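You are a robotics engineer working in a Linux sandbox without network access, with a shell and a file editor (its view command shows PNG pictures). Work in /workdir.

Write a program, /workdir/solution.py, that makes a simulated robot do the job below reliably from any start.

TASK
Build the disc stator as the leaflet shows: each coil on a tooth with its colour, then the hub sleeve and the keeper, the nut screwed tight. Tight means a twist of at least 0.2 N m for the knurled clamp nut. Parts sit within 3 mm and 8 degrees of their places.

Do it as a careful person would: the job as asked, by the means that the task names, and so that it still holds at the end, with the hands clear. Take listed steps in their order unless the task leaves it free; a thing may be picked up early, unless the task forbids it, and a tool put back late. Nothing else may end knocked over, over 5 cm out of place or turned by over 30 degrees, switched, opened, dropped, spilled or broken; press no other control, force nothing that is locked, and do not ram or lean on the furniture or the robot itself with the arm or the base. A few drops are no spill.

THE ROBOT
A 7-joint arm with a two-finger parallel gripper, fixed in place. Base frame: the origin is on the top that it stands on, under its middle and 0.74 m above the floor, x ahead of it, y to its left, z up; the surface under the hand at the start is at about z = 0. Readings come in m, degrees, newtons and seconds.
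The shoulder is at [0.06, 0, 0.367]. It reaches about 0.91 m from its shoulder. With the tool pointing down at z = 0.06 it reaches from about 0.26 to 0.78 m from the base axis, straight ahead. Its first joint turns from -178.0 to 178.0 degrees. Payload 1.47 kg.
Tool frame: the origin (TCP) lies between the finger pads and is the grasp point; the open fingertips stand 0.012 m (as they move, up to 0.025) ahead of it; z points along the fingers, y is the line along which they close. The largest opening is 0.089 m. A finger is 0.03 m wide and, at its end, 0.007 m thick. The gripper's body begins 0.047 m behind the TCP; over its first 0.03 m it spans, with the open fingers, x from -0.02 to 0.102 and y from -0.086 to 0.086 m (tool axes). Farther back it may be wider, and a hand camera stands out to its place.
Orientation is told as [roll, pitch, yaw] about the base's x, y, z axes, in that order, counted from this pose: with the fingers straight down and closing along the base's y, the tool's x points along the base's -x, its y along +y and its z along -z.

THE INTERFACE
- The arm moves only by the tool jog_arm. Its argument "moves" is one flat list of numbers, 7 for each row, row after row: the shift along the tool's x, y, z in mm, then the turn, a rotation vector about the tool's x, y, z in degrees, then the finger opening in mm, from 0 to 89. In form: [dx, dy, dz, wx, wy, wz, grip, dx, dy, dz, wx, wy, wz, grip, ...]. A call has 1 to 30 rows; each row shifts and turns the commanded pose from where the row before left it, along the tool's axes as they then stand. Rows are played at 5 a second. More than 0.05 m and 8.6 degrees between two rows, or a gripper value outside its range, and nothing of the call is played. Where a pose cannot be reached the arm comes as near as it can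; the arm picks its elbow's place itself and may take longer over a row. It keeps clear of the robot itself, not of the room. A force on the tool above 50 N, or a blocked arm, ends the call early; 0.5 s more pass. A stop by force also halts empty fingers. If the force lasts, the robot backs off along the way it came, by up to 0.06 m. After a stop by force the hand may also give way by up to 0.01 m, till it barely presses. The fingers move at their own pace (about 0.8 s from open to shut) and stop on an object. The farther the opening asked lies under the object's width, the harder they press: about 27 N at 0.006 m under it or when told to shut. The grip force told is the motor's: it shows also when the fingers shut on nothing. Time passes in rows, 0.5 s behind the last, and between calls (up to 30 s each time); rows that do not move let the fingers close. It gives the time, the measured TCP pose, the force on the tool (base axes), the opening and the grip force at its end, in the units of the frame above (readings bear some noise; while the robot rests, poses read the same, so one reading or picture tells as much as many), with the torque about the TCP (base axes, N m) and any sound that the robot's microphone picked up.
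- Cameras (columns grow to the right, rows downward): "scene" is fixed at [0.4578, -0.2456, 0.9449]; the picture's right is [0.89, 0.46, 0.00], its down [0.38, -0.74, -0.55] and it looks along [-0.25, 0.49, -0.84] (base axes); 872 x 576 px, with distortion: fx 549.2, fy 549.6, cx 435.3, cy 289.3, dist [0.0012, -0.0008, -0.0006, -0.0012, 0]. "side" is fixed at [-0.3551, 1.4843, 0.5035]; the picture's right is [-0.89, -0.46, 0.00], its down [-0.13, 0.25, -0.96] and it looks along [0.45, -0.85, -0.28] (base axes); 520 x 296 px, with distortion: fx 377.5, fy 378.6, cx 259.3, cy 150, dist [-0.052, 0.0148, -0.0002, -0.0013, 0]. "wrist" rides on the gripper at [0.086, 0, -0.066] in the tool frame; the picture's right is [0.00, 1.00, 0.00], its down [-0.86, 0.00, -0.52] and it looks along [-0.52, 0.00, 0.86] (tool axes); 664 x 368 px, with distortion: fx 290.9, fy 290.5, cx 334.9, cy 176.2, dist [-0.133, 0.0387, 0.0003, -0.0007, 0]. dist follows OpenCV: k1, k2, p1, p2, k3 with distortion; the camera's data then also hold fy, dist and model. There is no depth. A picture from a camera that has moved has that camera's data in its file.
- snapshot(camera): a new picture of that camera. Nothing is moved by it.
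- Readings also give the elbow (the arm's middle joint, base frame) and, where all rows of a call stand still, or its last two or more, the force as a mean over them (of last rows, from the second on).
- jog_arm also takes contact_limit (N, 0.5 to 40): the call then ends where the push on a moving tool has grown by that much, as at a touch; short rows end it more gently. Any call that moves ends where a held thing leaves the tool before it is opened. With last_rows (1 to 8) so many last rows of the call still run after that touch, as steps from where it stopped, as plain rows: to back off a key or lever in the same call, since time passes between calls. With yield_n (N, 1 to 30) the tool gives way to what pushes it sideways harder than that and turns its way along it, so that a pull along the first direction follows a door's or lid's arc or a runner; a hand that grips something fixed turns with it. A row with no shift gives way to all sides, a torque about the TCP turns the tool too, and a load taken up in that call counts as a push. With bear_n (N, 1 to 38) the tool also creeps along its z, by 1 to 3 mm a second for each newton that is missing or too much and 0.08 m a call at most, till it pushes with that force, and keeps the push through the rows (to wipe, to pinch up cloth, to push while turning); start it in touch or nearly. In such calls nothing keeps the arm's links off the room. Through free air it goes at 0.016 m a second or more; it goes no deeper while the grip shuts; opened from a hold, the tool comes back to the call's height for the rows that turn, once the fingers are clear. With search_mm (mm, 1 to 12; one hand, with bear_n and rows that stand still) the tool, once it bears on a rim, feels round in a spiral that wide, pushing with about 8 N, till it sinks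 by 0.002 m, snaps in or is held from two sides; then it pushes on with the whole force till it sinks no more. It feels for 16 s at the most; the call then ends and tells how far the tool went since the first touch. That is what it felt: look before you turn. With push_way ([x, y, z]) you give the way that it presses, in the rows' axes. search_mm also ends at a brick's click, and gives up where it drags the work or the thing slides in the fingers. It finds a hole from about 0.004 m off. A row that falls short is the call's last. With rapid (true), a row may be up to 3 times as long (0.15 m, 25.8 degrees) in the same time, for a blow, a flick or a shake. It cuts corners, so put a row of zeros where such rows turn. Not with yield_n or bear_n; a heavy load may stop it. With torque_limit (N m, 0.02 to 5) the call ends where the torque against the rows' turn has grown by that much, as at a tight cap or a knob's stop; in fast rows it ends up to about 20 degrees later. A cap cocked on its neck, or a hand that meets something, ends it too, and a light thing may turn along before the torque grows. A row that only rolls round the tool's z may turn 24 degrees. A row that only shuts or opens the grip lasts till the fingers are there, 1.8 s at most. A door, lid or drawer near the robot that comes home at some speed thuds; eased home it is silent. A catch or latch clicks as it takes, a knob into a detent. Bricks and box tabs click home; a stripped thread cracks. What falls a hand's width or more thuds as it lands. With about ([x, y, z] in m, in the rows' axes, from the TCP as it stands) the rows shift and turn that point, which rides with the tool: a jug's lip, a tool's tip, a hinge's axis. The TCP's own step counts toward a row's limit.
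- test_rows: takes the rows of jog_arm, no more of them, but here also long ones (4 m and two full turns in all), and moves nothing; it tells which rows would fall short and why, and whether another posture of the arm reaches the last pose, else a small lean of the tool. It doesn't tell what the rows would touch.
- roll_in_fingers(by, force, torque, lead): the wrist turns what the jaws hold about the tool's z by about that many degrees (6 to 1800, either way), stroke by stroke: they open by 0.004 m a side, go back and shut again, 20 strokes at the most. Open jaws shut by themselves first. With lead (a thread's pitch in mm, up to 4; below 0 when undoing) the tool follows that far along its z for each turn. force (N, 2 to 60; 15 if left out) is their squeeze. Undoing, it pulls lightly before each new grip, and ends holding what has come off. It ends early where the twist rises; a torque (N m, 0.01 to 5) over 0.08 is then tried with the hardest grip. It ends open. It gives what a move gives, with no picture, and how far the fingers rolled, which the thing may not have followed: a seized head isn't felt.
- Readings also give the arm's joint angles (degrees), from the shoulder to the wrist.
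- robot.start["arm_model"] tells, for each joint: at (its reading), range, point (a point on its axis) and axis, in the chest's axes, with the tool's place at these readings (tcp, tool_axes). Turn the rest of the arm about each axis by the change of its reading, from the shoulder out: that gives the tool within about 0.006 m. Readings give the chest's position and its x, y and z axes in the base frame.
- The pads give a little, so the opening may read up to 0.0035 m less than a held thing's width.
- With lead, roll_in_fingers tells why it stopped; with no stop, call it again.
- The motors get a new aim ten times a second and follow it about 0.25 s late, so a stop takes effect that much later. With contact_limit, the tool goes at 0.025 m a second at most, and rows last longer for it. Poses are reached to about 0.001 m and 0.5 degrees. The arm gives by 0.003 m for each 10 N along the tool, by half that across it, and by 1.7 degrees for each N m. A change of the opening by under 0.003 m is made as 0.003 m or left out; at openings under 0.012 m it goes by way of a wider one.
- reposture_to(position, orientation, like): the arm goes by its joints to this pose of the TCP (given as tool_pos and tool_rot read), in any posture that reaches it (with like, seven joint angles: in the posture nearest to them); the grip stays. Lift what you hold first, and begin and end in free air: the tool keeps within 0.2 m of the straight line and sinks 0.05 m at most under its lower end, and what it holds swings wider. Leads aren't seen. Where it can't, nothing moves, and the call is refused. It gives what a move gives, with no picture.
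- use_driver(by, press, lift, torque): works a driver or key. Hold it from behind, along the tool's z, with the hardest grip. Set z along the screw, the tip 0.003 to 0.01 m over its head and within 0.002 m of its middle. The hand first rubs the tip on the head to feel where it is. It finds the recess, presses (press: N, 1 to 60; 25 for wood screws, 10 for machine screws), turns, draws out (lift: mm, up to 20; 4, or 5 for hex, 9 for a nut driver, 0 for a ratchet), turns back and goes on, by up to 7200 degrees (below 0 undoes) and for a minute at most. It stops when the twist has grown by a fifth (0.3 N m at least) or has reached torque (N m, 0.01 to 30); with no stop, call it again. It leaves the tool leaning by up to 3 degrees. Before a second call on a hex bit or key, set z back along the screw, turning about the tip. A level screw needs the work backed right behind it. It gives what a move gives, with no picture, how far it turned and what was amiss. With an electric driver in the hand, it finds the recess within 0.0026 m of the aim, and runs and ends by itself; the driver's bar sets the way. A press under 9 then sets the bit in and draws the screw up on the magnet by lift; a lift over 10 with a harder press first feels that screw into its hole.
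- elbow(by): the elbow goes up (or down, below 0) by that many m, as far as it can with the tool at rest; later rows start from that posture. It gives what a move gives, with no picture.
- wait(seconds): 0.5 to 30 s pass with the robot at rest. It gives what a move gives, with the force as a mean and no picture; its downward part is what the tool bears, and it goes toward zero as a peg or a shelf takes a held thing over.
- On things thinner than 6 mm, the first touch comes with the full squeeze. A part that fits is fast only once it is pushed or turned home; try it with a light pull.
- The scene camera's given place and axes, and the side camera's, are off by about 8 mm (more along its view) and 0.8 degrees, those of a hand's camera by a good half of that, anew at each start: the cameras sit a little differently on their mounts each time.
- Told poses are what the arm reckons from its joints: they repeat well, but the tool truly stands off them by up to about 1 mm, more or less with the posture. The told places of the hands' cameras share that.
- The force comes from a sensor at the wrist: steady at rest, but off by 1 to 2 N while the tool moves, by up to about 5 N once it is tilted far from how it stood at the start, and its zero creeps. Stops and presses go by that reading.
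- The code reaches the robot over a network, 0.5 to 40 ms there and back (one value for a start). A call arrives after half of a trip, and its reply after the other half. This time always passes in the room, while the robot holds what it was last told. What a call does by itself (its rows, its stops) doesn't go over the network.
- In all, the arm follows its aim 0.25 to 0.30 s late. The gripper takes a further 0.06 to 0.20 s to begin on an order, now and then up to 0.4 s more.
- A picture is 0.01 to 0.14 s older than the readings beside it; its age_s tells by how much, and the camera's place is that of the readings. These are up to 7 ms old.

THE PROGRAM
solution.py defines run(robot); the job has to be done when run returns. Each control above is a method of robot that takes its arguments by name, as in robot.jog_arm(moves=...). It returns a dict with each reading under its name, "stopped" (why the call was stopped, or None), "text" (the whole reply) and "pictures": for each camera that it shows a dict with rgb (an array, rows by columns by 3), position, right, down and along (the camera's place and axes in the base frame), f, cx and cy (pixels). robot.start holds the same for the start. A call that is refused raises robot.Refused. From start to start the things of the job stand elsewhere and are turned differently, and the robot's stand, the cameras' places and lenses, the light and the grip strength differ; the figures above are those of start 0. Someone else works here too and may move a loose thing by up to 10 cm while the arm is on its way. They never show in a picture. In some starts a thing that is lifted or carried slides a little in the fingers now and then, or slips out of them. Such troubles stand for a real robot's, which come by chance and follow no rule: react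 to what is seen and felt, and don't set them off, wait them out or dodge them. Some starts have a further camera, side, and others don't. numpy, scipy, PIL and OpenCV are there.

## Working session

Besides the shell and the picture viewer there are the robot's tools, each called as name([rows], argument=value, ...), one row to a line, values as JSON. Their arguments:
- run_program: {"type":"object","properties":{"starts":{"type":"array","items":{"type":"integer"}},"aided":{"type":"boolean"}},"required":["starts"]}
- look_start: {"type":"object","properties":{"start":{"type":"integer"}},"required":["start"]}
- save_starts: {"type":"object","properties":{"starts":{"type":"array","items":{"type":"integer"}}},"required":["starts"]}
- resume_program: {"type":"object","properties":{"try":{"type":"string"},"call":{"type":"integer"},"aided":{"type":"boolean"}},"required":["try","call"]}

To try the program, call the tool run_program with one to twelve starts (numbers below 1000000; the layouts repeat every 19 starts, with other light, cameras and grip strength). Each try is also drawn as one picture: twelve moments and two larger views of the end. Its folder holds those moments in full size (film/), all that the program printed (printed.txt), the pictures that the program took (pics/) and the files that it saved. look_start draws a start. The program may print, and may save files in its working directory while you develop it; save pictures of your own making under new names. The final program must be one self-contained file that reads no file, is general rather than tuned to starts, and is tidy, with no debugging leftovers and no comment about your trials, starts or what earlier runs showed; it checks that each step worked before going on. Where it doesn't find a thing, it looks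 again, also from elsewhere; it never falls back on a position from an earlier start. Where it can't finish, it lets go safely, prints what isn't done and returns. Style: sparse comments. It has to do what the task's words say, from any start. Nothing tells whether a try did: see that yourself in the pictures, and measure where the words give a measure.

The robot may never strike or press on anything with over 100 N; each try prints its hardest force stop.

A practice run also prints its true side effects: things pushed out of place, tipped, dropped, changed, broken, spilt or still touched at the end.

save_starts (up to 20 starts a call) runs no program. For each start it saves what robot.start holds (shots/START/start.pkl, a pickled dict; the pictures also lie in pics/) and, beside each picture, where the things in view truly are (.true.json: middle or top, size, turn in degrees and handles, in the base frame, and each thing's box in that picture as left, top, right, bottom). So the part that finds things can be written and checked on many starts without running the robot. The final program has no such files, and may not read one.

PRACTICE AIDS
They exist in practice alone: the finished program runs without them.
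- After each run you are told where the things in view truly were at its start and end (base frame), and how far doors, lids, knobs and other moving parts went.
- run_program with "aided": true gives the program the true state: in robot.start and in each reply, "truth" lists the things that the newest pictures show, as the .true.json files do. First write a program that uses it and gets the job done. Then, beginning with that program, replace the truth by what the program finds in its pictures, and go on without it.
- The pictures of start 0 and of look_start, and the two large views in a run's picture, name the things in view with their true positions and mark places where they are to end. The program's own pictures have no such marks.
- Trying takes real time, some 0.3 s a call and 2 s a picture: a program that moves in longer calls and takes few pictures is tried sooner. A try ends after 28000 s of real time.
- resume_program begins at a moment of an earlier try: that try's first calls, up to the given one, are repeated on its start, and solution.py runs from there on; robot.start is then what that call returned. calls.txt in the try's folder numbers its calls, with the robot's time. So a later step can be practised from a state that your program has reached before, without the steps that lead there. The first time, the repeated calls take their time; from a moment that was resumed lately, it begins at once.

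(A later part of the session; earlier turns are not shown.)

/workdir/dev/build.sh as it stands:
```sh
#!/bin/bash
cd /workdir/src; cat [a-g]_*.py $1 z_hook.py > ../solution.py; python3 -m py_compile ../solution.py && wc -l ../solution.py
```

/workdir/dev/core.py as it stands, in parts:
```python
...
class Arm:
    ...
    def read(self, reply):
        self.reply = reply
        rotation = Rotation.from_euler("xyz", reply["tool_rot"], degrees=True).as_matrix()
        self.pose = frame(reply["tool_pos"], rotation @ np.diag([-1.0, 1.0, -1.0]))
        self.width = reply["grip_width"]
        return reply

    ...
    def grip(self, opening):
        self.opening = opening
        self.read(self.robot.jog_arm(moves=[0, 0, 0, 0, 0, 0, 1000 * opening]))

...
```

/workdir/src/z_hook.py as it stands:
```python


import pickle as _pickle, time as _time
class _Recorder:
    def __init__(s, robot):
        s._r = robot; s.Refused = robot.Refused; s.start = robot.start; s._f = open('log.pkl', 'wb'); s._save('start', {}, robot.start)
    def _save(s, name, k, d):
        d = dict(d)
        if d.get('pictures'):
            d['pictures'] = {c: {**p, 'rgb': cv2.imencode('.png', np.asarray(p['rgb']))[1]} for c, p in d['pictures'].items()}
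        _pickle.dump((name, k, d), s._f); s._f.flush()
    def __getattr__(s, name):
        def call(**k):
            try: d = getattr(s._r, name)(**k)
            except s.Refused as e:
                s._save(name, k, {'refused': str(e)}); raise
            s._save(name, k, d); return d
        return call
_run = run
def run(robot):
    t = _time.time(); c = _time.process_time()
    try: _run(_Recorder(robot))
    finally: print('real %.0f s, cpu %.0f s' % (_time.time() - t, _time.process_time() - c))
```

```bash
cd /workdir/src; cat > y_probe.py <<'EOF'


def run(robot):
    arm = Arm(robot)
    def tr():
        d = robot.snapshot(camera='wrist')
        return [t['yaw'] for t in d['truth'] if 'nut' in t['name'] or 'disc' in t['name']]
    d = arm.read(robot.roll_in_fingers(by=-50, torque=0.5, force=60))
    m0 = d['moment'][2]
    arm.grip(0.0)
    print(m0, arm.reply['moment'], arm.reply['grip_force'], arm.width, tr())
    for i in range(16):
        d = arm.read(robot.jog_arm(moves=[0, 0, 0, 0, 0, 4 if i < 12 else 3, 0]))
        print(d['tool_rot'][2], d['moment'][2], d['grip_width'], tr()[1], end=' | ')
    print()
    for step, n in ((3, 20), (8, 8), (22, 4), (22, 4)):
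        d = arm.read(robot.jog_arm(moves=[0, 0, 0, 0, 0, step, 0] * n))
        print(step, d['tool_rot'][2], d['moment'][2], d['grip_width'], d['joint angles'][6], tr())
        arm.grip(0.04)
        d = arm.read(robot.jog_arm(moves=[0, 0, 0, 0, 0, -step * n / 4, 40] * 4))
        arm.grip(0.0)
    for tq in (0.2, 0.25, 0.3):
        d = arm.read(robot.jog_arm(moves=[0, 0, 0, 0, 0, 2, 0] * 20, torque_limit=tq))
        print(tq, d['tool_rot'][2], d['moment'][2], d['stopped'], tr())
        arm.grip(0.04); arm.grip(0.0); print(arm.reply['moment'][2])
EOF
../dev/build.sh y_probe.py
```

```text
1238 ../solution.py
```

resume_program(try="runs/013_start0", call=283, aided=true)

```text
start 0: the program ran to its end; ended at 501 s after 67 calls; force stops 0; side effects: ds nut is still touched; picture: runs/016_start0/film.png
truly, at the start (base frame, m): toothed stator disc middle [0.246, 0.348, 0.029], turned -87.0 degrees; red coil middle [0.39, 0.32, 0.01], turned 77.0 degrees; yellow coil middle [0.205, 0.095, 0.01], turned -10.0 degrees; blue coil middle [0.349, 0.689, 0.01], turned -115.0 degrees; red coil middle [0.413, -0.057, 0.01], turned 116.0 degrees; yellow coil middle [0.398, 0.43, 0.01], turned -74.0 degrees; blue coil middle [0.301, -0.082, 0.01], turned 164.0 degrees; red coil middle [0.477, 0.669, 0.01], turned 13.0 degrees; yellow coil middle [0.2, 0.56, 0.01], turned 26.0 degrees; blue coil middle [0.089, 0.255, 0.01], turned 131.0 degrees; hub sleeve middle [0.43, 0.033, 0.01], turned -113.0 degrees; coil keeper middle [0.383, 0.561, 0.009], turned -57.0 degrees; knurled clamp nut middle [0.287, 0.217, 0.008], turned 84.0 degrees
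truly, at the end (base frame, m): toothed stator disc middle [0.246, 0.348, 0.029], turned -87.0 degrees; red coil middle [0.188, 0.346, 0.022], turned -177.0 degrees; yellow coil middle [0.233, 0.406, 0.022], turned 103.0 degrees; blue coil middle [0.239, 0.29, 0.022], turned -97.0 degrees; red coil middle [0.273, 0.4, 0.022], turned 63.0 degrees; yellow coil middle [0.303, 0.332, 0.022], turned -17.0 degrees; blue coil middle [0.199, 0.384, 0.022], turned 143.0 degrees; red coil middle [0.279, 0.299, 0.022], turned -57.0 degrees; yellow coil middle [0.204, 0.307, 0.022], turned -136.0 degrees; blue coil middle [0.3, 0.372, 0.022], turned 23.0 degrees; coil keeper middle [0.247, 0.349, 0.041], turned -51.0 degrees; knurled clamp nut middle [0.246, 0.348, 0.058], turned -138.0 degrees; leaflet middle [0.578, 0.27, 0.133], turned -90.0 degrees
-0.01 [-0.11, 0.11, -0.01] 27.0 0.0275 [-87.0, -92.0]
-80.5 0.01 0.0275 -96.0 | -84.6 0.01 0.0275 -100.0 | -88.2 0.02 0.0275 -104.0 | -92.6 0.04 0.0275 -108.0 | -96.3 0.05 0.0275 -112.0 | -100.3 0.07 0.0275 -116.0 | -104.4 0.07 0.0275 -120.0 | -108.3 0.1 0.0275 -123.0 | -112.3 0.08 0.0275 -126.0 | -116.2 0.14 0.0275 -129.0 | -120.0 0.11 0.0275 -131.0 | -123.9 0.28 0.0275 -133.0 | -127.0 0.28 0.0275 -134.0 | -130.1 0.23 0.028 -134.0 | -133.1 0.2 0.028 -134.0 | -136.4 0.16 0.028 -134.0 | 
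3 163.9 0.28 0.0275 76.5 [-87.0, -135.0]
8 159.5 0.15 0.028 80.9 [-87.0, -135.0]
22 135.4 0.15 0.028 101.4 [-87.0, -136.0]
22 135.6 0.19 0.028 100.2 [-87.0, -137.0]
0.2 -151.5 -0.17 stopped in row 8: the torque grew by the amount asked; the commanded pose is now the measured one [-87.0, -137.0]
-0.07
0.25 -153.1 -0.1 stopped in row 3: the torque grew by the amount asked; the commanded pose is now the measured one [-87.0, -137.0]
-0.05
0.3 -174.4 -0.01 stopped in row 12: the torque grew by the amount asked; the commanded pose is now the measured one [-87.0, -138.0]
0.01
real 95 s, cpu 0 s
```

```bash
cd /workdir; ls; ls src dev runs; wc src/*.py; cat dev/build.sh
```

```text
__pycache__
dev
pics
runs
shots
solution.py
src
start0
v
dev:
base.py
build.sh
cal0.npy
cal7.npy
cal7b.npy
cam.py
core.py
lib.py
ls.py
sh.py
sheet.py
summ.py
t1.py
t2.py
t3.py
t4.py
t5.py
t6.py
t7.py
t8.py
t9.py
u1.py
u2.py
u3.py
u4.py

runs:
002_start7
003_start7
004_start7
005_start7
006_start0
007_start7
009_start14
009_start8
010_start0
011_start0
012_start0
013_start0
014_start0
015_start0
016_start0

src:
a_head.py
b_arm.py
c_view.py
c_w_find.py
d_room.py
e_grasp.py
f_job.py
y_probe.py
z_hook.py
  254  1230  9622 src/a_head.py
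   65   262  2776 src/b_arm.py
  102   604  4773 src/c_view.py
  183  1211  9413 src/c_w_find.py
  156   988  8314 src/d_room.py
   54   296  2143 src/e_grasp.py
  376  2151 19886 src/f_job.py
   25   138  1193 src/y_probe.py
   23   108   941 src/z_hook.py
 1238  6988 59061 total
#!/bin/bash
cd /workdir/src; cat [a-g]_*.py $1 z_hook.py > ../solution.py; python3 -m py_compile ../solution.py && wc -l ../solution.py
```

```bash
cd /workdir/src; cat a_head.py b_arm.py
```

```text
"""Builds the disc stator: nine coils by colour, the hub sleeve, the keeper and the clamp nut."""
import heapq
from dataclasses import dataclass
from functools import lru_cache

import cv2
import numpy as np
from scipy.ndimage import gaussian_filter1d, median_filter
from scipy.optimize import least_squares
from scipy.spatial.transform import Rotation

rad = np.radians
norm = np.linalg.norm
FLIP = np.diag([1.0, -1.0, -1.0])

# The robot
SHOULDER = np.array([0.06, 0.0, 0.367])
UPPER_ARM, FOREARM, WRIST_BACK, WRIST_ASIDE = 0.2977, 0.3512, 0.247, 0.076
PLATE = np.array([[-0.135, -0.135, 0.075], [0.14, 0.215, 0.10]])
PILLARS = [(0.0, 0.0, 0.12, 0.075), (0.06, 0.0, 0.068, 0.42),
           (-0.10, 0.17, 0.027, 2.0), (-0.10, 0.17, 0.043, 0.115)]  # x, y, radius, top
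MAX_TWIST = rad(150)

# The things; each one's frame lies in the middle of its underside
LEAFLET_WIDTH, LEAFLET_DEPTH, LEAFLET_RIDGE, LEAFLET_TOP = 0.42, 0.193, 0.153, 0.265
DISC_RADIUS, DISC_FLOOR, TOOTH_TOP, STUD_TOP = 0.085, 0.012, 0.0358, 0.058
TOOTH_CIRCLE, DOT_CIRCLE, DOT_RADIUS = 0.0595, 0.0634, 0.0075
TOOTH_ANGLES = rad(40.0) * np.arange(9)
COIL_HOLE = np.array([[-0.0145, -0.0075], [0.0145, -0.01807], [0.0145, 0.01807], [-0.0145, 0.0075]])
COIL_RIM, COIL_WALL = 0.00514, 0.0065
COLOURS = ("red", "yellow", "blue")


@dataclass(frozen=True)
class Kind:
    name: str
    count: int
    height: float
    radius: float
    seat: float
    width: float
    face: float = 0.0
    bore: float = 0.0

    @property
    def coil(self):
        return self.name in COLOURS


COILS = [Kind(colour, 3, 0.020, 0.030, DISC_FLOOR, 0.042) for colour in COLOURS]
SLEEVE = Kind("sleeve", 1, 0.020, 0.014, DISC_FLOOR, 0.028, 0.0137, 0.0054)
KEEPER = Kind("keeper", 1, 0.018, 0.042, 0.032, 0.0334, 0.0167, 0.0046)
NUT = Kind("nut", 1, 0.016, 0.014, 0.050, 0.0275, 0.0135, 0.0046)
KINDS = COILS + [SLEEVE, KEEPER, NUT]


@dataclass(eq=False)
class Part:
    kind: Kind
    pose: np.ndarray
    score: float = 0.0
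    staged: bool = False


class Trouble(Exception):
    """A step went wrong and may be tried again."""


# ---------------------------------------------------------------- frames

def frame(position=(0.0, 0.0, 0.0), rotation=None):
    pose = np.eye(4)
    pose[:3, 3] = position
    if rotation is not None:
        pose[:3, :3] = rotation
    return pose


def turn(vector):
    return cv2.Rodrigues(np.asarray(vector, float))[0]


def flat(x, y, yaw=0.0, z=0.0):
    return frame((x, y, z), turn((0, 0, yaw)))


def nudge(six):
    return frame(six[:3], turn(six[3:]))


def as_six(pose):
    return np.r_[pose[:3, 3], Rotation.from_matrix(pose[:3, :3]).as_rotvec()]


def inverse(pose):
    return frame(-pose[:3, 3] @ pose[:3, :3], pose[:3, :3].T)


def place(pose, points):
    return points @ np.swapaxes(pose[..., :3, :3], -1, -2) + pose[..., None, :3, 3]


def raised(pose, by):
    return frame((0, 0, by)) @ pose


def yaw_of(pose):
    return np.arctan2(pose[1, 0], pose[0, 0])


def tilt_of(pose):
    return np.arccos(min(1.0, abs(pose[2, 2])))


def apart(a, b):
    return norm(a[:2, 3] - b[:2, 3])


def wrap(angle):
    return (angle + np.pi) % (2 * np.pi) - np.pi


def ring(radius, z=0.0, count=24):
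    angles = np.linspace(0, 2 * np.pi, count, endpoint=False)
    return np.c_[radius * np.cos(angles), radius * np.sin(angles), np.full(count, z)]


def pose_at(polar):
    """Tool poses from rows of (bearing, reach, height, twist, lean outward, lean sideways)."""
    bearing, reach, height, twist, outward, sideways = np.atleast_2d(polar).T
    zero = np.zeros_like(bearing)
    rotation = (Rotation.from_rotvec(np.c_[zero, zero, bearing])
                * Rotation.from_rotvec(np.c_[sideways, -outward, zero])
                * Rotation.from_rotvec(np.c_[zero, zero, -twist]))
    poses = np.tile(np.eye(4), (len(bearing), 1, 1))
    poses[:, :3, :3] = rotation.as_matrix() @ FLIP
    poses[:, :3, 3] = np.c_[SHOULDER[0] + reach * np.cos(bearing), reach * np.sin(bearing), height]
    return poses


def polar_of(pose):
    x, y = pose[:2, 3] - SHOULDER[:2]
    bearing = np.arctan2(y, x)
    rotation = turn((0, 0, -bearing)) @ pose[:3, :3] @ FLIP
    lean = np.array([-rotation[1, 2], rotation[0, 2], 0.0])
    lean *= np.arccos(np.clip(rotation[2, 2], -1, 1)) / max(norm(lean), 1e-9)
    twist = -yaw_of(turn(-lean) @ rotation)
    return np.array([bearing, np.hypot(x, y), pose[2, 3], twist, -lean[1], lean[0]])


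def sweep(a, b, step=0.04, angle=rad(8)):
    """Poses along the straight line between two polar poses, both ends included."""
    change = b - a
    length = norm([change[0] * max(a[1], b[1]), change[1], change[2]])
    turning = abs(change[0] - change[3]) + norm(change[4:]) + abs(change[0]) * max(norm(a[4:]), norm(b[4:]))
    return pose_at(np.linspace(a, b, int(max(length / step, turning / angle)) + 2))


# ---------------------------------------------------------------- shapes

def tip_ahead(opening):
    return np.interp(opening, [0, 0.028, 0.042, 0.055, 0.070, 0.089],
                     [0.0243, 0.0248, 0.0237, 0.0219, 0.0184, 0.0121])


def finger_blocks(opening):
    """One finger as stacked sections of (z, half width, inner y, outer y) in tool axes."""
    tip, half = tip_ahead(opening), opening / 2
    knuckle = np.interp(opening, [0, 0.036, 0.056, 0.089], [0.058, 0.069, 0.076, 0.087])
    level = np.interp(opening, [0.036, 0.056, 0.089], [-0.052, -0.058, -0.075])
    return [((tip, 0.015, half, half + 0.008), (tip - 0.030, 0.015, half, half + 0.013)),
            ((tip - 0.030, 0.016, half, half + 0.015), (tip - 0.052, 0.018, half, half + 0.023)),
            ((tip - 0.052, 0.016, half, half + 0.023), (level, 0.008, 0.02, knuckle)),
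            ((level, 0.008, 0.02, knuckle), (-0.10, 0.008, 0.02, 0.055))]


def shell(low, high, spacing):
    """Points on the skin between two rectangles, each given as (z, x0, x1, y0, y1)."""
    def steps(length):
        return np.linspace(0, 1, int(np.ceil(abs(length) / spacing)) + 1)

    points = []
    levels = steps(high[0] - low[0])
    for share in levels:
        z, x0, x1, y0, y1 = np.add(low, share * np.subtract(high, low))
        u, v = np.meshgrid(steps(x1 - x0), steps(y1 - y0))
        keep = (u % 1 == 0) | (v % 1 == 0) | (share == 0)
        points.append(np.c_[x0 + u[keep] * (x1 - x0), y0 + v[keep] * (y1 - y0), np.full(keep.sum(), z)])
    return np.vstack(points)


@lru_cache(maxsize=None)
def hand_points(opening_mm):
    finger = np.vstack([shell((a[0], -a[1], *a[1:]), (b[0], -b[1], *b[1:]), spacing)
                        for (a, b), spacing in zip(finger_blocks(opening_mm / 1000), (0.008, 0.013, 0.02, 0.02))])
    body = [((-0.047, -0.020, 0.020, -0.052, 0.052), (-0.075, -0.024, 0.024, -0.052, 0.052), 0.013),
            ((-0.090, -0.032, 0.032, -0.052, 0.052), (-0.155, -0.038, 0.038, -0.048, 0.048), 0.022),
            ((-0.086, -0.055, -0.032, -0.022, 0.022), (-0.124, -0.055, -0.032, -0.022, 0.022), 0.016),
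            ((-0.068, 0.077, 0.111, -0.014, 0.014), (-0.104, 0.077, 0.111, -0.014, 0.014), 0.018),
            ((-0.105, 0.060, 0.095, -0.010, 0.010), (-0.135, 0.037, 0.050, -0.010, 0.010), 0.020)]
    return np.vstack([finger, finger * (1, -1, 1), ring(0.05, -0.17, 16), ring(0.042, -0.20, 12)]
                     + [shell(*block) for block in body])


def coil_edge(offset, z, count=8, inset=0.1):
    """Points along the four sides of a coil's hole, moved outward, and their normals."""
    points, normals = [], []
    for a, b in zip(COIL_HOLE, np.roll(COIL_HOLE, -1, 0)):
        outward = np.array([b[1] - a[1], a[0] - b[0]]) / norm(b - a)
        for share in np.linspace(inset, 1 - inset, count):
            points.append([*(a + share * (b - a) + offset * outward), z])
            normals.append([*outward, 0.0])
    return np.array(points), np.array(normals)


COIL_SIDES = coil_edge(0.0, 0.0, 1, 0.5)


def beyond_hole(points):
    """How far points in a coil's frame lie outside of its hole."""
    middles, normals = COIL_SIDES
    return (points[..., :2] @ normals[:, :2].T - (middles * normals).sum(1)).max(-1)


@lru_cache(maxsize=None)
def outline(kind):
    if kind.coil:
        return np.vstack([coil_edge(COIL_WALL, z, 4, 0.0)[0] for z in (0.0, kind.height)])
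    return np.vstack([ring(kind.radius, 0.0, 16), ring(kind.radius, 0.003, 16), ring(kind.face, kind.height, 16)])


def part_distance(part, points):
    local = place(inverse(part.pose), points)
    kind, radial, z = part.kind, norm(local[:, :2], axis=1), local[:, 2]
    if kind.coil:
        return np.maximum.reduce([beyond_hole(local) - COIL_WALL, radial - kind.radius, z - kind.height])
    return np.minimum(np.maximum(radial - kind.radius, z - 0.004), np.maximum(radial - kind.face, z - kind.height))


def arm_balls(poses):
    """Middles of balls that cover wrist and forearm with the elbow up, and the shoulder-wrist span."""
    along = poses[:, :3, 2]
    neck = poses[:, :3, 3] - WRIST_BACK * along
    inward = (SHOULDER - neck) * (1, 1, 0)
    inward -= along * (inward * along).sum(1, keepdims=True)
    wrist = neck + WRIST_ASIDE * inward / norm(inward, axis=1, keepdims=True)
    span = norm(wrist - SHOULDER, axis=1, keepdims=True)
    line = (wrist - SHOULDER) / span
    up = (0, 0, 1) - line * line[:, 2:]
    foot = (span ** 2 + UPPER_ARM ** 2 - FOREARM ** 2) / (2 * span)
    rise = np.sqrt(np.maximum(UPPER_ARM ** 2 - foot ** 2, 0))
    elbow = SHOULDER + foot * line + rise * up / norm(up, axis=1, keepdims=True)
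    balls = [neck, (neck + wrist) / 2] + [wrist + share * (elbow - wrist) for share in (0, 0.15, 0.3, 0.5, 0.7)]
    return np.stack(balls, 1), span[:, 0]


# ---------------------------------------------------------------- the arm

class Arm:
    def __init__(self, robot):
        self.robot = robot
        self.opening = 0.089
        self.read(robot.start)

    def read(self, reply):
        self.reply = reply
        rotation = Rotation.from_euler("xyz", reply["tool_rot"], degrees=True).as_matrix()
        self.pose = frame(reply["tool_pos"], rotation @ np.diag([-1.0, 1.0, -1.0]))
        self.width = reply["grip_width"]
        return reply

    def rows(self, poses, opening):
        rows = []
        for a, b in zip(poses, poses[1:]):
            six = as_six(inverse(a) @ b)
            rows += [*(1000 * six[:3]), *np.degrees(six[3:]), 1000 * opening]
        return [float(value) for value in rows]

    def follow(self, poses, **options):
        """Goes from where the tool is through these poses; tells why it stopped, if it did."""
        for first in range(0, len(poses), 30):
            rows = self.rows([self.pose, *poses[first:first + 30]], self.opening)
            stopped = self.read(self.robot.jog_arm(moves=rows, **options))["stopped"]
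            if stopped:
                return stopped
        return None

    def line(self, goal, step=0.03, **options):
        six = as_six(inverse(self.pose) @ goal)
        count = int(max(norm(six[:3]) / step, norm(six[3:]) / rad(8))) + 1
        return self.follow([self.pose @ nudge(six * (i + 1) / count) for i in range(count)], **options)

    def swing(self, polar):
        return self.follow(sweep(polar_of(self.pose), polar)[1:])

    def grip(self, opening):
        self.opening = opening
        self.read(self.robot.jog_arm(moves=[0, 0, 0, 0, 0, 0, 1000 * opening]))

    def reaches(self, poses, opening):
        reply = self.robot.test_rows(moves=self.rows([self.pose, *poses], opening))
        return not reply.get("would fall short")

    def unfold(self):
        """Rises, draws in, and takes a posture with the elbow up and the wrist in mid-range."""
        self.line(raised(self.pose, max(0.0, 0.38 - self.pose[2, 3])), step=0.04)
        polar = polar_of(self.pose)
        polar[1] = 0.30
        self.line(pose_at(polar)[0], step=0.04)
        bearing = float(np.degrees(polar[0]))
        self.read(self.robot.reposture_to(position=self.pose[:3, 3].tolist(),
                                          orientation=[0, 0, float(np.degrees(wrap(polar[0] + np.pi)))],
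                                          like=[bearing, -30, 0, 130, 0, 80, 0]))

    def lift_elbow(self):
        wrist = arm_balls(self.pose[None])[0][0, 2] - SHOULDER
        elbow = np.array(self.reply["elbow"]) - SHOULDER
        if abs(wrist[0] * elbow[1] - wrist[1] * elbow[0]) / norm(wrist[:2]) > 0.07:
            self.read(self.robot.elbow(by=0.2))
```

```bash
cd /workdir/src; cat c_view.py c_w_find.py
```

```text
# ---------------------------------------------------------------- pictures

def chroma(rgb):
    logs = np.log(rgb + 4.0)
    return logs[..., ::2] - logs[..., 1:2]


class Camera:
    """What is known about the wrist camera: the error of its mount and the table's colour in it."""

    def __init__(self):
        self.error = np.eye(4)
        self.table = None

    def learn_table(self, rgb):
        pixels = cv2.resize(rgb[:220], None, fx=0.2, fy=0.2, interpolation=cv2.INTER_AREA).reshape(-1, 3)
        pixels = pixels[pixels[:, 1] > 0.55 * np.percentile(pixels[:, 1], 75)]
        tints = chroma(pixels)
        near = norm(tints[:, None] - tints[None, ::10], axis=2) < 0.025
        common = near.sum(0) > 0.3 * near.sum(0).max()
        greenest = np.argmin(np.where(common, tints[::10].sum(1), np.inf))
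        self.table = np.median(pixels[norm(tints - tints[::10][greenest], axis=1) < 0.06], axis=0)


class View:
    def __init__(self, camera, picture, tool, opening):
        self.camera, self.tool = camera, tool
        self.rgb = np.asarray(picture["rgb"], np.float32)
        self.told = frame(picture["position"], np.array([picture["right"], picture["down"], picture["along"]]).T)
        self.focal = np.array([picture["f"], picture.get("fy", picture["f"])])
        self.centre = np.array([picture["cx"], picture["cy"]])
        self.dist = picture.get("dist", (0.0,) * 5)
        self.hidden = [place(tool, np.array([(x, side * y, z) for z, half, inner, outer in block
                                             for x in (-half, half) for y in (inner, outer)]))
                       for side in (1, -1) for block in finger_blocks(opening)[:3]]
        if camera.table is None:
            camera.learn_table(self.rgb)

    @property
    def pose(self):
        return self.told @ self.camera.error

    def project(self, points, pose=None):
        pose = self.pose if pose is None else pose
        local = (points - pose[:3, 3]) @ pose[:3, :3]
        depth = np.maximum(local[..., 2], 0.005)
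        x, y = np.clip(local[..., 0] / depth, -4, 4), np.clip(local[..., 1] / depth, -4, 4)
        k1, k2, p1, p2, k3 = self.dist
        r2 = x * x + y * y
        gain = 1 + r2 * (k1 + r2 * (k2 + r2 * k3))
        bent = np.stack([x * gain + 2 * p1 * x * y + p2 * (r2 + 2 * x * x),
                         y * gain + 2 * p2 * x * y + p1 * (r2 + 2 * y * y)], -1)
        return np.where(local[..., 2:] > 0.005, bent * self.focal + self.centre, -1000.0)

    def clear(self):
        """1 where neither the fingers nor what they hold is in the way."""
        mask = np.ones(self.rgb.shape[:2], np.float32)
        for points in self.hidden:
            cv2.fillConvexPoly(mask, cv2.convexHull(np.round(self.project(points)).astype(np.int32)), 0.0)
        return mask

    @staticmethod
    def sample(image, pixels):
        spots = pixels.astype(np.float32).reshape(len(pixels), -1, 2)
        values = cv2.remap(image, spots, None, cv2.INTER_LINEAR)
        return values.reshape(pixels.shape[:-1] + image.shape[2:])

    def tint(self, rgb):
        return chroma(rgb) - chroma(self.camera.table)

    def bare(self):
        """1 where the picture shows bare table or floor."""
        red, blue = np.moveaxis(self.tint(cv2.GaussianBlur(self.rgb, (0, 0), 1.5)), -1, 0)
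        mask = (red + blue < 0.11) & (red - blue < 0.12) & (blue - red < 0.3)
        return cv2.morphologyEx(mask * self.clear(), cv2.MORPH_OPEN, np.ones((5, 5), np.uint8))

    def strength(self, name, rgb):
        """How much of the named thing's look each pixel has."""
        r, g, b = np.moveaxis(rgb / (self.camera.table * np.float32([1.13, 1, 1.13])), -1, 0)
        if name == "red":
            value = r - g - 1.2 * abs(g - b)
        elif name in ("yellow", "nut"):
            value = g - b - 0.7 * abs(r - g) - 0.04 * g
        elif name == "blue":
            value = 1.5 * (b - np.maximum(r, g))
        elif name == "sleeve":
            value = np.minimum(8 * ((r + b) / 2 - 0.885 * g), g) - 3 * np.maximum(abs(r - b) - 0.06 * g, 0)
        elif name == "keeper":
            value = np.minimum(1 - g, 5 * ((r + b) / (2 * g + 0.01) - 0.885))
        else:
            value = np.minimum(np.maximum.reduce([self.strength(colour, rgb) for colour in COLOURS]), 0.4)
        return np.maximum(value, 0)

    def area(self, z):
        """Corners of the part of the plane at this height that the picture shows well."""
        spots = np.moveaxis(np.mgrid[-1:1:0.02, -1:1:0.02], 0, -1).reshape(-1, 2) * 1.5 * (self.pose[2, 3] - z)
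        spots += self.pose[:2, 3]
        pixels = self.project(np.c_[spots, np.full(len(spots), z)])
        spots = spots[((pixels > 0) & (pixels < self.rgb.shape[1::-1])).all(1)]
        return spots.min(0), spots.max(0)


# ---------------------------------------------------------------- finding and measuring things

def circle(radius, z, count, outward=1):
    return ring(radius, z, count), ring(outward, 0.0, count)


def contours(view, kind, pose):
    """Edges of a part's upper faces, as points and normals that lead off the face; one list a face."""
    if kind.coil:
        inner, outward = coil_edge(0.0, kind.height, 10)
        return [[coil_edge(COIL_RIM, kind.height, 10, 0.0), (inner, -outward)]]
    top, outward = circle(kind.face, kind.height, 40)
    bore = circle(kind.bore, kind.height, 20, -1)
    if kind is not KEEPER:
        return [[(top, outward), bore]]
    near = outward @ (inverse(pose) @ view.pose)[:3, 3] > 0
    flange = outward * kind.radius + np.outer(~near, (0, 0, 0.003))
    return [[(top[near], outward[near]), bore], [(flange, outward)]]


DOTS = np.c_[DOT_CIRCLE * np.cos(TOOTH_ANGLES), DOT_CIRCLE * np.sin(TOOTH_ANGLES), np.full(9, TOOTH_TOP)]


def dot_contours(teeth):
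    points, normals = circle(DOT_RADIUS, 0.0, 16)
    return [[(points + DOTS[tooth], normals)] for tooth in teeth]


@lru_cache(maxsize=None)
def stencils(kind, cell):
    """Top views of a part's upper face, or with no kind of the disc's dots, for a range of yaws."""
    half = int((kind.radius + 0.008 if kind else DISC_RADIUS) / cell)
    fine = (np.moveaxis(np.indices((6 * half + 3,) * 2), 0, -1) - 3 * half - 1) * cell / 3
    yaws = range(0, 40, 4) if kind is None else range(0, 360, 12) if kind.coil else [0]
    result = []
    for yaw in rad(yaws):
        spots = fine @ turn((0, 0, yaw))[:2, :2]
        radial = norm(spots, axis=2)
        if kind is None:
            angle = (np.arctan2(spots[..., 1], spots[..., 0]) + rad(20)) % rad(40) - rad(20)
            spots = radial[..., None] * np.dstack([np.cos(angle), np.sin(angle)])
            dots = norm(spots - (DOT_CIRCLE, 0), axis=2) < DOT_RADIUS
            stencil = 1.5 * dots - 0.5 * (beyond_hole(spots - (TOOTH_CIRCLE, 0)) < 0)
        elif kind.coil:
            stencil = (beyond_hole(spots) > 0) & (beyond_hole(spots) < COIL_RIM) & (radial < kind.radius - 0.001)
        else:
            stencil = (radial < kind.radius) & (radial > kind.bore * (kind is not KEEPER))
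        result.append((yaw, cv2.resize(stencil.astype(np.float32), (2 * half + 1,) * 2, interpolation=cv2.INTER_AREA)))
    return result


def match(view, kind, near=None, within=0.0, base=0.0, least=0.5, most=6):
    """Poses at which the picture looks like that part (or the disc) standing at height base."""
    z = base + (TOOTH_TOP if kind is None else 0.003 if kind is KEEPER else kind.height)
    cell = 0.001 if view.pose[2, 3] < 0.25 and kind not in (None, KEEPER) else 0.002
    shapes = stencils(kind, cell)
    half = len(shapes[0][1]) // 2
    low, high = view.area(z) if near is None else (near[:2, 3] - within, near[:2, 3] + within)
    low, high = low - (half + 1) * cell, high + (half + 1) * cell
    spots = np.moveaxis(np.mgrid[low[0]:high[0]:cell, low[1]:high[1]:cell, z:z + 1][..., 0], 0, -1)
    image = view.strength(kind.name if kind else "dots", cv2.GaussianBlur(view.rgb, (0, 0), 0.8)) * view.clear()
    image = view.sample(image.astype(np.float32), view.project(spots))
    image += np.random.default_rng(0).normal(0, 0.02, image.shape).astype(np.float32)
    scores = np.array([cv2.matchTemplate(image, stencil, cv2.TM_CCOEFF_NORMED) for _, stencil in shapes])
    best, found = scores.max(0), []
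    while len(found) < most and best.max() > least:
        i, j = np.unravel_index(best.argmax(), best.shape)
        found.append((best[i, j], flat(*spots[i + half, j + half, :2], shapes[scores[:, i, j].argmax()][0], base)))
        cv2.circle(best, (int(j), int(i)), int(half * 0.9), 0.0, -1)
    return found


def trace(view, faces, pose, reach):
    """Looks along each edge point's normal for where the colour of its face ends."""
    steps = np.arange(-reach - 3, reach + 3.01, 0.25)
    clear, found = view.clear(), []
    for face in faces:
        points, normals = (np.vstack(arrays) for arrays in zip(*face))
        pixels = view.project(place(pose, points))
        along = view.project(place(pose, points + 1e-4 * np.cross((0, 0, 1), normals))) - pixels
        along /= np.maximum(norm(along, axis=1, keepdims=True), 1e-9)
        inside = view.project(place(pose, points - 0.0025 * normals))
        across = along[:, ::-1] * (1, -1)
        across *= np.sign((across * (pixels - inside)).sum(1, keepdims=True))
        shown = view.sample(clear, inside) > 0.5
        shown &= ((pixels > reach + 3) & (pixels < np.array(clear.shape[::-1]) - reach - 4)).all(1)
        if shown.sum() < 6:
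            continue
        lines = pixels[:, None] + steps[:, None] * across[:, None]
        profile = np.mean([view.sample(view.rgb, lines + shift * along[:, None]) for shift in (-1, 0, 1)], axis=0)
        colours = view.sample(view.rgb, inside)
        colour = np.median(colours[shown], axis=0) if reach > 3 else median_filter(colours, (3, 1))[:, None]
        unlike = norm(gaussian_filter1d(profile, 2.0, axis=1) - colour, axis=2)
        rise = unlike[:, 16:-8] - unlike[:, 8:-16]
        before, after = unlike[:, 2:-22], unlike[:, 22:-2]
        peak = np.zeros(rise.shape, bool)
        peak[:, 1:-1] = (rise[:, 1:-1] >= rise[:, :-2]) & (rise[:, 1:-1] > rise[:, 2:])
        merit = peak * rise * np.exp(-(2 * before / (after + 1)) ** 2)
        pick = merit.argmax(1)
        weight = np.clip(merit.max(1) / 15 - 0.15, 0, 1)
        found.append([array[shown] for array in (points, pixels + steps[12:-12][pick, None] * across, across, weight)])
    return [np.concatenate(arrays) for arrays in zip(*found)]


@dataclass
class Fit:
    pose: np.ndarray
    quality: float = 0.0
    edges: list = None


def misfit(view, edges, pose, camera_pose=None):
    points, pixels, across, _ = edges
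    return ((view.project(place(pose, points), camera_pose) - pixels) * across).sum(1)


def fit(view, faces, guess, spread, slack=0.003):
    """Refines a pose on the picture's edges; spread tells how far each of its six values may stray."""
    six, edges, quality = np.zeros(6), None, 0.0
    widest = max(4.0, slack * view.focal[0] / norm(view.pose[:3, 3] - guess[:3, 3]))
    for reach in [*np.round(np.geomspace(widest, 2, 3 + int(widest / 5))), 2]:
        edges = trace(view, faces, guess @ nudge(six), reach)
        if not edges:
            return Fit(guess)
        for _ in range(4):
            error = misfit(view, edges, guess @ nudge(six))
            slopes = np.array([misfit(view, edges, guess @ nudge(six + step)) - error for step in 1e-5 * np.eye(6)]) / 1e-5
            weight = edges[3] / (1 + (error / (0.3 * reach)) ** 2) ** 2
            six -= np.linalg.solve((slopes * weight) @ slopes.T + np.diag(spread ** -2.0),
                                   (slopes * weight) @ error + six * spread ** -2.0)
        agree = (abs(misfit(view, edges, guess @ nudge(six))) < 1.0) & (edges[3] > 0.1)
        quality = agree.sum() / max(len(agree), 0.7 * sum(len(points) for face in faces for points, _ in face))
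    return Fit(guess @ nudge(six), quality, edges)


STANDING = np.array([0.02, 0.02, 1e-5, 1e-4, 1e-4, 0.5])
LOOSE = np.array([0.02, 0.02, 0.005, 0.02, 0.02, 0.5])


def bare_around(view, bare, kind, pose):
    """The share of a line round the part's silhouette that shows bare table."""
    pixels = view.project(place(pose, outline(kind)))
    hull = cv2.convexHull(pixels.astype(np.float32))[:, 0]
    line = np.vstack([np.linspace(a, b, int(norm(b - a)) + 2) for a, b in zip(hull, np.roll(hull, 1, 0))])
    away = line - pixels.mean(0)
    line += away * (0.15 + 5 / norm(away, axis=1, keepdims=True))
    return view.sample(bare, line).sum() / max(view.sample(view.clear(), line).sum(), 0.6 * len(line))


def find_parts(view, kind, near=None, within=0.0):
    """Parts of one kind that stand on the table in this picture, best first."""
    bare, parts = view.bare(), []
    for likeness, pose in match(view, kind, near, within):
        around = bare_around(view, bare, kind, pose)
        if around > 0.3:
            result = fit(view, contours(view, kind, pose), pose, STANDING)
            parts.append(Part(kind, result.pose, likeness * result.quality * min(1.0, 0.4 + around)))
    return sorted(parts, key=lambda part: -part.score)


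def dot_colours(view, disc):
    """For each tooth, how strongly its dot shows each colour; zeros where it is hidden."""
    pixels = view.project(place(disc, (DOTS[:, None] + ring(0.003, 0.0, 8)).reshape(-1, 3)))
    rgb, clear = view.sample(view.rgb, pixels), view.sample(view.clear(), pixels)
    return np.array([np.percentile((view.strength(name, rgb) * clear).reshape(9, 8), 20, axis=1) for name in COLOURS]).T


def fit_disc(view, guess, spread):
    teeth = np.flatnonzero(dot_colours(view, guess).max(1) > 0.1)
    return fit(view, dot_contours(teeth), guess, spread) if len(teeth) >= 3 else Fit(guess)


def find_disc(view, near=None, within=0.0):
    """The best fit of the disc in this picture, its yaw known up to a tooth."""
    fits = [Fit(np.eye(4))]
    for _, pose in match(view, None, near, within, least=0.15, most=3):
        result = fit_disc(view, pose, LOOSE)
        if result.edges:
            result.quality *= len(result.edges[0]) / 144
            fits.append(result)
    return max(fits, key=lambda result: result.quality)
```

```bash
cd /workdir/src; cat d_room.py e_grasp.py
```

```text
# ---------------------------------------------------------------- the room

class Room:
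    """Free space as the pictures have proved it; whatever is unproved counts as an obstacle."""
    CELL, CORNER, SIZE = 0.005, np.array([-0.7, -1.0]), (360, 400)
    LEVELS = (0.0, 0.03, 0.06, 0.12, 0.20, 0.30)

    def __init__(self):
        self.cells = np.moveaxis(np.indices(self.SIZE), 0, -1) * self.CELL + self.CORNER
        self.free = np.zeros((len(self.LEVELS), *self.SIZE), bool)
        self.table = np.zeros(self.SIZE, bool)
        self.gaps = None
        self.leaflet = None
        self.disc = None
        self.parts = []

    def carve(self, view):
        bright = cv2.blur(view.rgb[..., 1], (5, 5)) > 0.65 * view.camera.table[1]
        layers = np.dstack([view.bare(), bright]).astype(np.float32)
        distance = norm(self.cells - view.pose[:2, 3], axis=2)
        for level, z in enumerate(self.LEVELS):
            if z < view.pose[2, 3] - 0.08:
                seen = view.sample(layers, view.project(np.dstack([self.cells, np.full(self.SIZE, z)]))) > 0.9
                seen &= distance[..., None] < 2.2 * (view.pose[2, 3] - z)
                self.free[level:] |= seen[..., 0]
                self.table |= seen.all(2) & (level == 0)
        self.gaps = None

    def index(self, points):
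        cell = np.round((points[..., :2] - self.CORNER) / self.CELL).astype(int)
        return np.clip(cell[..., 0], 0, self.SIZE[0] - 1), np.clip(cell[..., 1], 0, self.SIZE[1] - 1)

    def find_leaflet(self):
        """Finds the leaflet's foot: a straight edge of its width with bare table ahead and at both ends."""
        table = self.free[0].astype(np.float32)
        half = LEAFLET_WIDTH / 2
        spots = np.moveaxis(np.indices((340, 340)), 0, -1) * self.CELL - 0.85

        def mean(total, u0, u1, v0, v1):
            u0, u1, v0, v1 = (60 + int(round(value / self.CELL)) for value in (u0, u1, v0, v1))
            box = [total[u:u + 340, v:v + 340] for u in (u0, u1) for v in (v0, v1)]
            return (box[0] - box[1] - box[2] + box[3]) / ((u1 - u0) * (v1 - v0))

        best = 0.0
        for yaw in rad(np.arange(-180, 180, 2.0)):
            world = spots @ turn((0, 0, yaw))[:2, :2].T + (0.2, 0.0)
            total = cv2.integral(np.pad(table[self.index(world)], 60))
            ahead = mean(total, -0.015, 0, -half, half)
            foot = 1 - mean(total, 0, 0.015, -half, half)
            body = 1 - mean(total, 0.015, LEAFLET_RIDGE, -half, half)
            ends = [mean(total, 0, 0.02, v, v + 0.05) for v in (-half - 0.05, half)]
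            score = ahead * foot * body ** 2 * np.minimum(*ends) ** 0.3 * (ends[0] + ends[1]) ** 0.1
            if score.max() > max(best, 0.62):
                best = score.max()
                spot = world[np.unravel_index(score.argmax(), score.shape)]
                self.leaflet = flat(*spot, yaw) @ frame((-self.CELL / 2, -self.CELL / 2, 0))
        self.gaps = None
        return best

    def leaflet_distance(self, points):
        u, v, z = np.moveaxis(place(inverse(self.leaflet), points), -1, 0)
        face = (LEAFLET_RIDGE * z - LEAFLET_TOP * u) / np.hypot(LEAFLET_RIDGE, LEAFLET_TOP)
        return np.maximum.reduce([face, abs(v) - LEAFLET_WIDTH / 2, u - LEAFLET_DEPTH, z - LEAFLET_TOP])

    def excuse(self, pose, radius):
        """Takes a known thing out of the map, as it has a model of its own."""
        self.free[:, norm(self.cells - pose[:2, 3], axis=2) < radius] = True
        self.gaps = None

    def measure_gaps(self):
        known = ((self.cells > PLATE[0, :2] - 0.025) & (self.cells < PLATE[1, :2] + 0.025)).all(2)
        if self.leaflet is not None:
            known |= self.leaflet_distance(np.dstack([self.cells, np.zeros(self.SIZE)])) < 0.02
        self.gaps = []
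        for z, free in zip(self.LEVELS, self.free):
            speck = np.ones((3, 3) if z < 0.1 else (13, 13), np.uint8)
            blocked = cv2.morphologyEx((~free & ~known).astype(np.uint8), cv2.MORPH_OPEN, speck)
            self.gaps.append(cv2.distanceTransform(1 - blocked, cv2.DIST_L2, 5) * self.CELL)

    def fixed_distance(self, points):
        """Distance to the leaflet and to all that is not known to be free."""
        if self.gaps is None:
            self.measure_gaps()
        cell, z = self.index(points), points[:, 2]
        distances = [np.maximum(gap[cell], z - top) for gap, top in zip(self.gaps, self.LEVELS[1:] + (9.0,))]
        if self.leaflet is not None:
            distances.append(self.leaflet_distance(points) - 0.003)
        return np.minimum.reduce(distances)

    def distance(self, points, disc=True, skip=None):
        distance = self.fixed_distance(points)
        outside = np.maximum(PLATE[0] - points, points - PLATE[1])
        distance = np.minimum(distance, norm(np.maximum(outside, 0), axis=1) + np.minimum(outside.max(1), 0))
        pillars = list(PILLARS)
        if disc and self.disc is not None:
            x, y = self.disc[:2, 3]
            pillars += [(x, y, DISC_RADIUS, TOOTH_TOP), (x, y, 0.018, STUD_TOP)]
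        for x, y, radius, top in pillars:
            aside = np.hypot(points[:, 0] - x, points[:, 1] - y) - radius
            distance = np.minimum(distance, np.maximum(aside, points[:, 2] - top))
        low = np.flatnonzero(points[:, 2] < 0.06)
        for part in self.parts:
            near = low[norm(points[low, :2] - part.pose[:2, 3], axis=1) < 0.08]
            if part is not skip and len(near):
                distance[near] = np.minimum(distance[near], part_distance(part, points[near]))
        return distance

    def clearance(self, poses, points, **options):
        """For each tool pose, the least room around the given tool points and the arm; -1 if out of reach."""
        poses = np.reshape(poses, (-1, 4, 4))
        balls, span = arm_balls(poses)
        hand = self.distance(place(poses, points).reshape(-1, 3), **options).reshape(len(poses), -1).min(1)
        arm = self.fixed_distance(balls.reshape(-1, 3)).reshape(len(poses), -1).min(1) - 0.05
        return np.where((span > 0.17) & (span < 0.644), np.minimum(hand, arm), -1.0)

    def route(self, start, goal, points, carrying=False):
        """The cheapest chain of polar poses from start to goal with room to spare, or None."""
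        ends = self.clearance(pose_at([start, goal]), points)
        nodes, margins = [start, goal], list(np.minimum(0.015, ends - 0.002))
        for end in (start, goal):
            for height in {end[2], *(z for z in (0.075, 0.11, 0.16, 0.38) if z > end[2] + 0.01)}:
                for reach in {end[1], end[1] + 0.05, max(end[1] - 0.08, 0.2), 0.2, 0.3, 0.42}:
                    nodes += [np.r_[end[0], reach, height, end[3:]], np.r_[end[0], reach, height, 0, 0, 0]]
                for shift in (-0.07, 0.07):
                    nodes.append(np.r_[end[0] + shift / end[1], end[1], height, end[3] + shift / end[1], end[4:]])
        room = self.clearance(pose_at(nodes[2:]), points)
        nodes = np.array(nodes[:2] + [node for node, free in zip(nodes[2:], room) if free > 0.009])
        margins += list(np.minimum(0.015, room[room > 0.009] - 0.002))

        def cost(a, b):
            change = b - a
            length = norm([change[0] * (a[1] + b[1]) / 2, change[1], change[2]])
            turning = abs(change[0] - change[3]) + norm(change[4:])
            return length * (1 + carrying * 4 * (a[2] + b[2])) + 0.2 * turning + 0.1

        queue, done = [(0.0, 0.0, (0,))], set()
        while queue:
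            _, spent, chain = heapq.heappop(queue)
            last = chain[-1]
            if last in done:
                continue
            if len(chain) > 1:
                room = self.clearance(sweep(nodes[chain[-2]], nodes[last], 0.015, rad(8)), points)
                if room.min() < min(margins[chain[-2]], margins[last]):
                    continue
            if last == 1:
                return nodes[list(chain[1:])]
            done.add(last)
            for other in set(range(len(nodes))) - done:
                total = spent + cost(nodes[last], nodes[other])
                ahead = cost(nodes[other], goal) if other != 1 else 0.0
                if len(chain) < 5 or other == 1:
                    heapq.heappush(queue, (total + 1.3 * ahead, total, chain + (other,)))
        return None


# ---------------------------------------------------------------- grasps

@dataclass(frozen=True, eq=False)
class Grasp:
    pose: np.ndarray  # the tool in the part's frame
    width: float
    pitch: float
    slanted: bool = False

    @property
    def plain(self):
        return self.pitch == 0 and not self.slanted

    @property
    def awkward(self):
        return 0.7 * self.slanted + 2.0 * abs(self.pitch)


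@lru_cache(maxsize=None)
def grasps(kind):
    """Ways to take a standing part. A coil goes by its parallel sides, or by a slanted side and a corner."""
    if kind.coil:
        axes = [(0.0, (0.0, 0.0), kind.width)]
        axes += [(side * rad(110), (0.0064, -side * 0.003), 0.047) for side in (1, -1)]
    else:
        axes = [(angle, (0.0, 0.0), kind.width) for angle in rad(np.arange(0, 180, 15))]
    result = []
    for axis, middle, width in axes:
        slanted = width != kind.width
        for heading in (axis + np.pi / 2, axis - np.pi / 2):
            for pitch in rad([0, 8, -8, 16, -16, 24, -24, 32, -32, 40, -40]):
                rotation = turn((0, 0, heading)) @ FLIP @ turn((0, pitch, 0))
                lowest = 0.005 if kind is NUT else 0.006 if kind is KEEPER else 0.008 - 0.005 * abs(pitch)
                position = np.r_[middle, 0.0] - 0.011 * rotation[:, 2]
                position[2] = lowest + tip_ahead(width) * np.cos(pitch) + 0.015 * abs(np.sin(pitch))
                result.append(Grasp(frame(position, rotation), width, pitch, slanted))
    return result


def hand(opening, kind=None, held=None):
    """Points of the hand and, if given, of the part that it holds."""
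    points = hand_points(round(1000 * opening))
    return points if kind is None else np.vstack([points, place(held, outline(kind))])


def strain(pose, room):
    """What speaks against a tool pose that has this much room; infinite if it cannot be used."""
    twist = abs(polar_of(pose)[3])
    if room < 0.002 or twist > MAX_TWIST:
        return np.inf
    span = arm_balls(pose[None])[1][0]
    return 120 * max(0.012 - room, 0) + 0.1 * twist + 1.5 * max(twist - rad(120), 0) + 60 * max(span - 0.63, 0)
```

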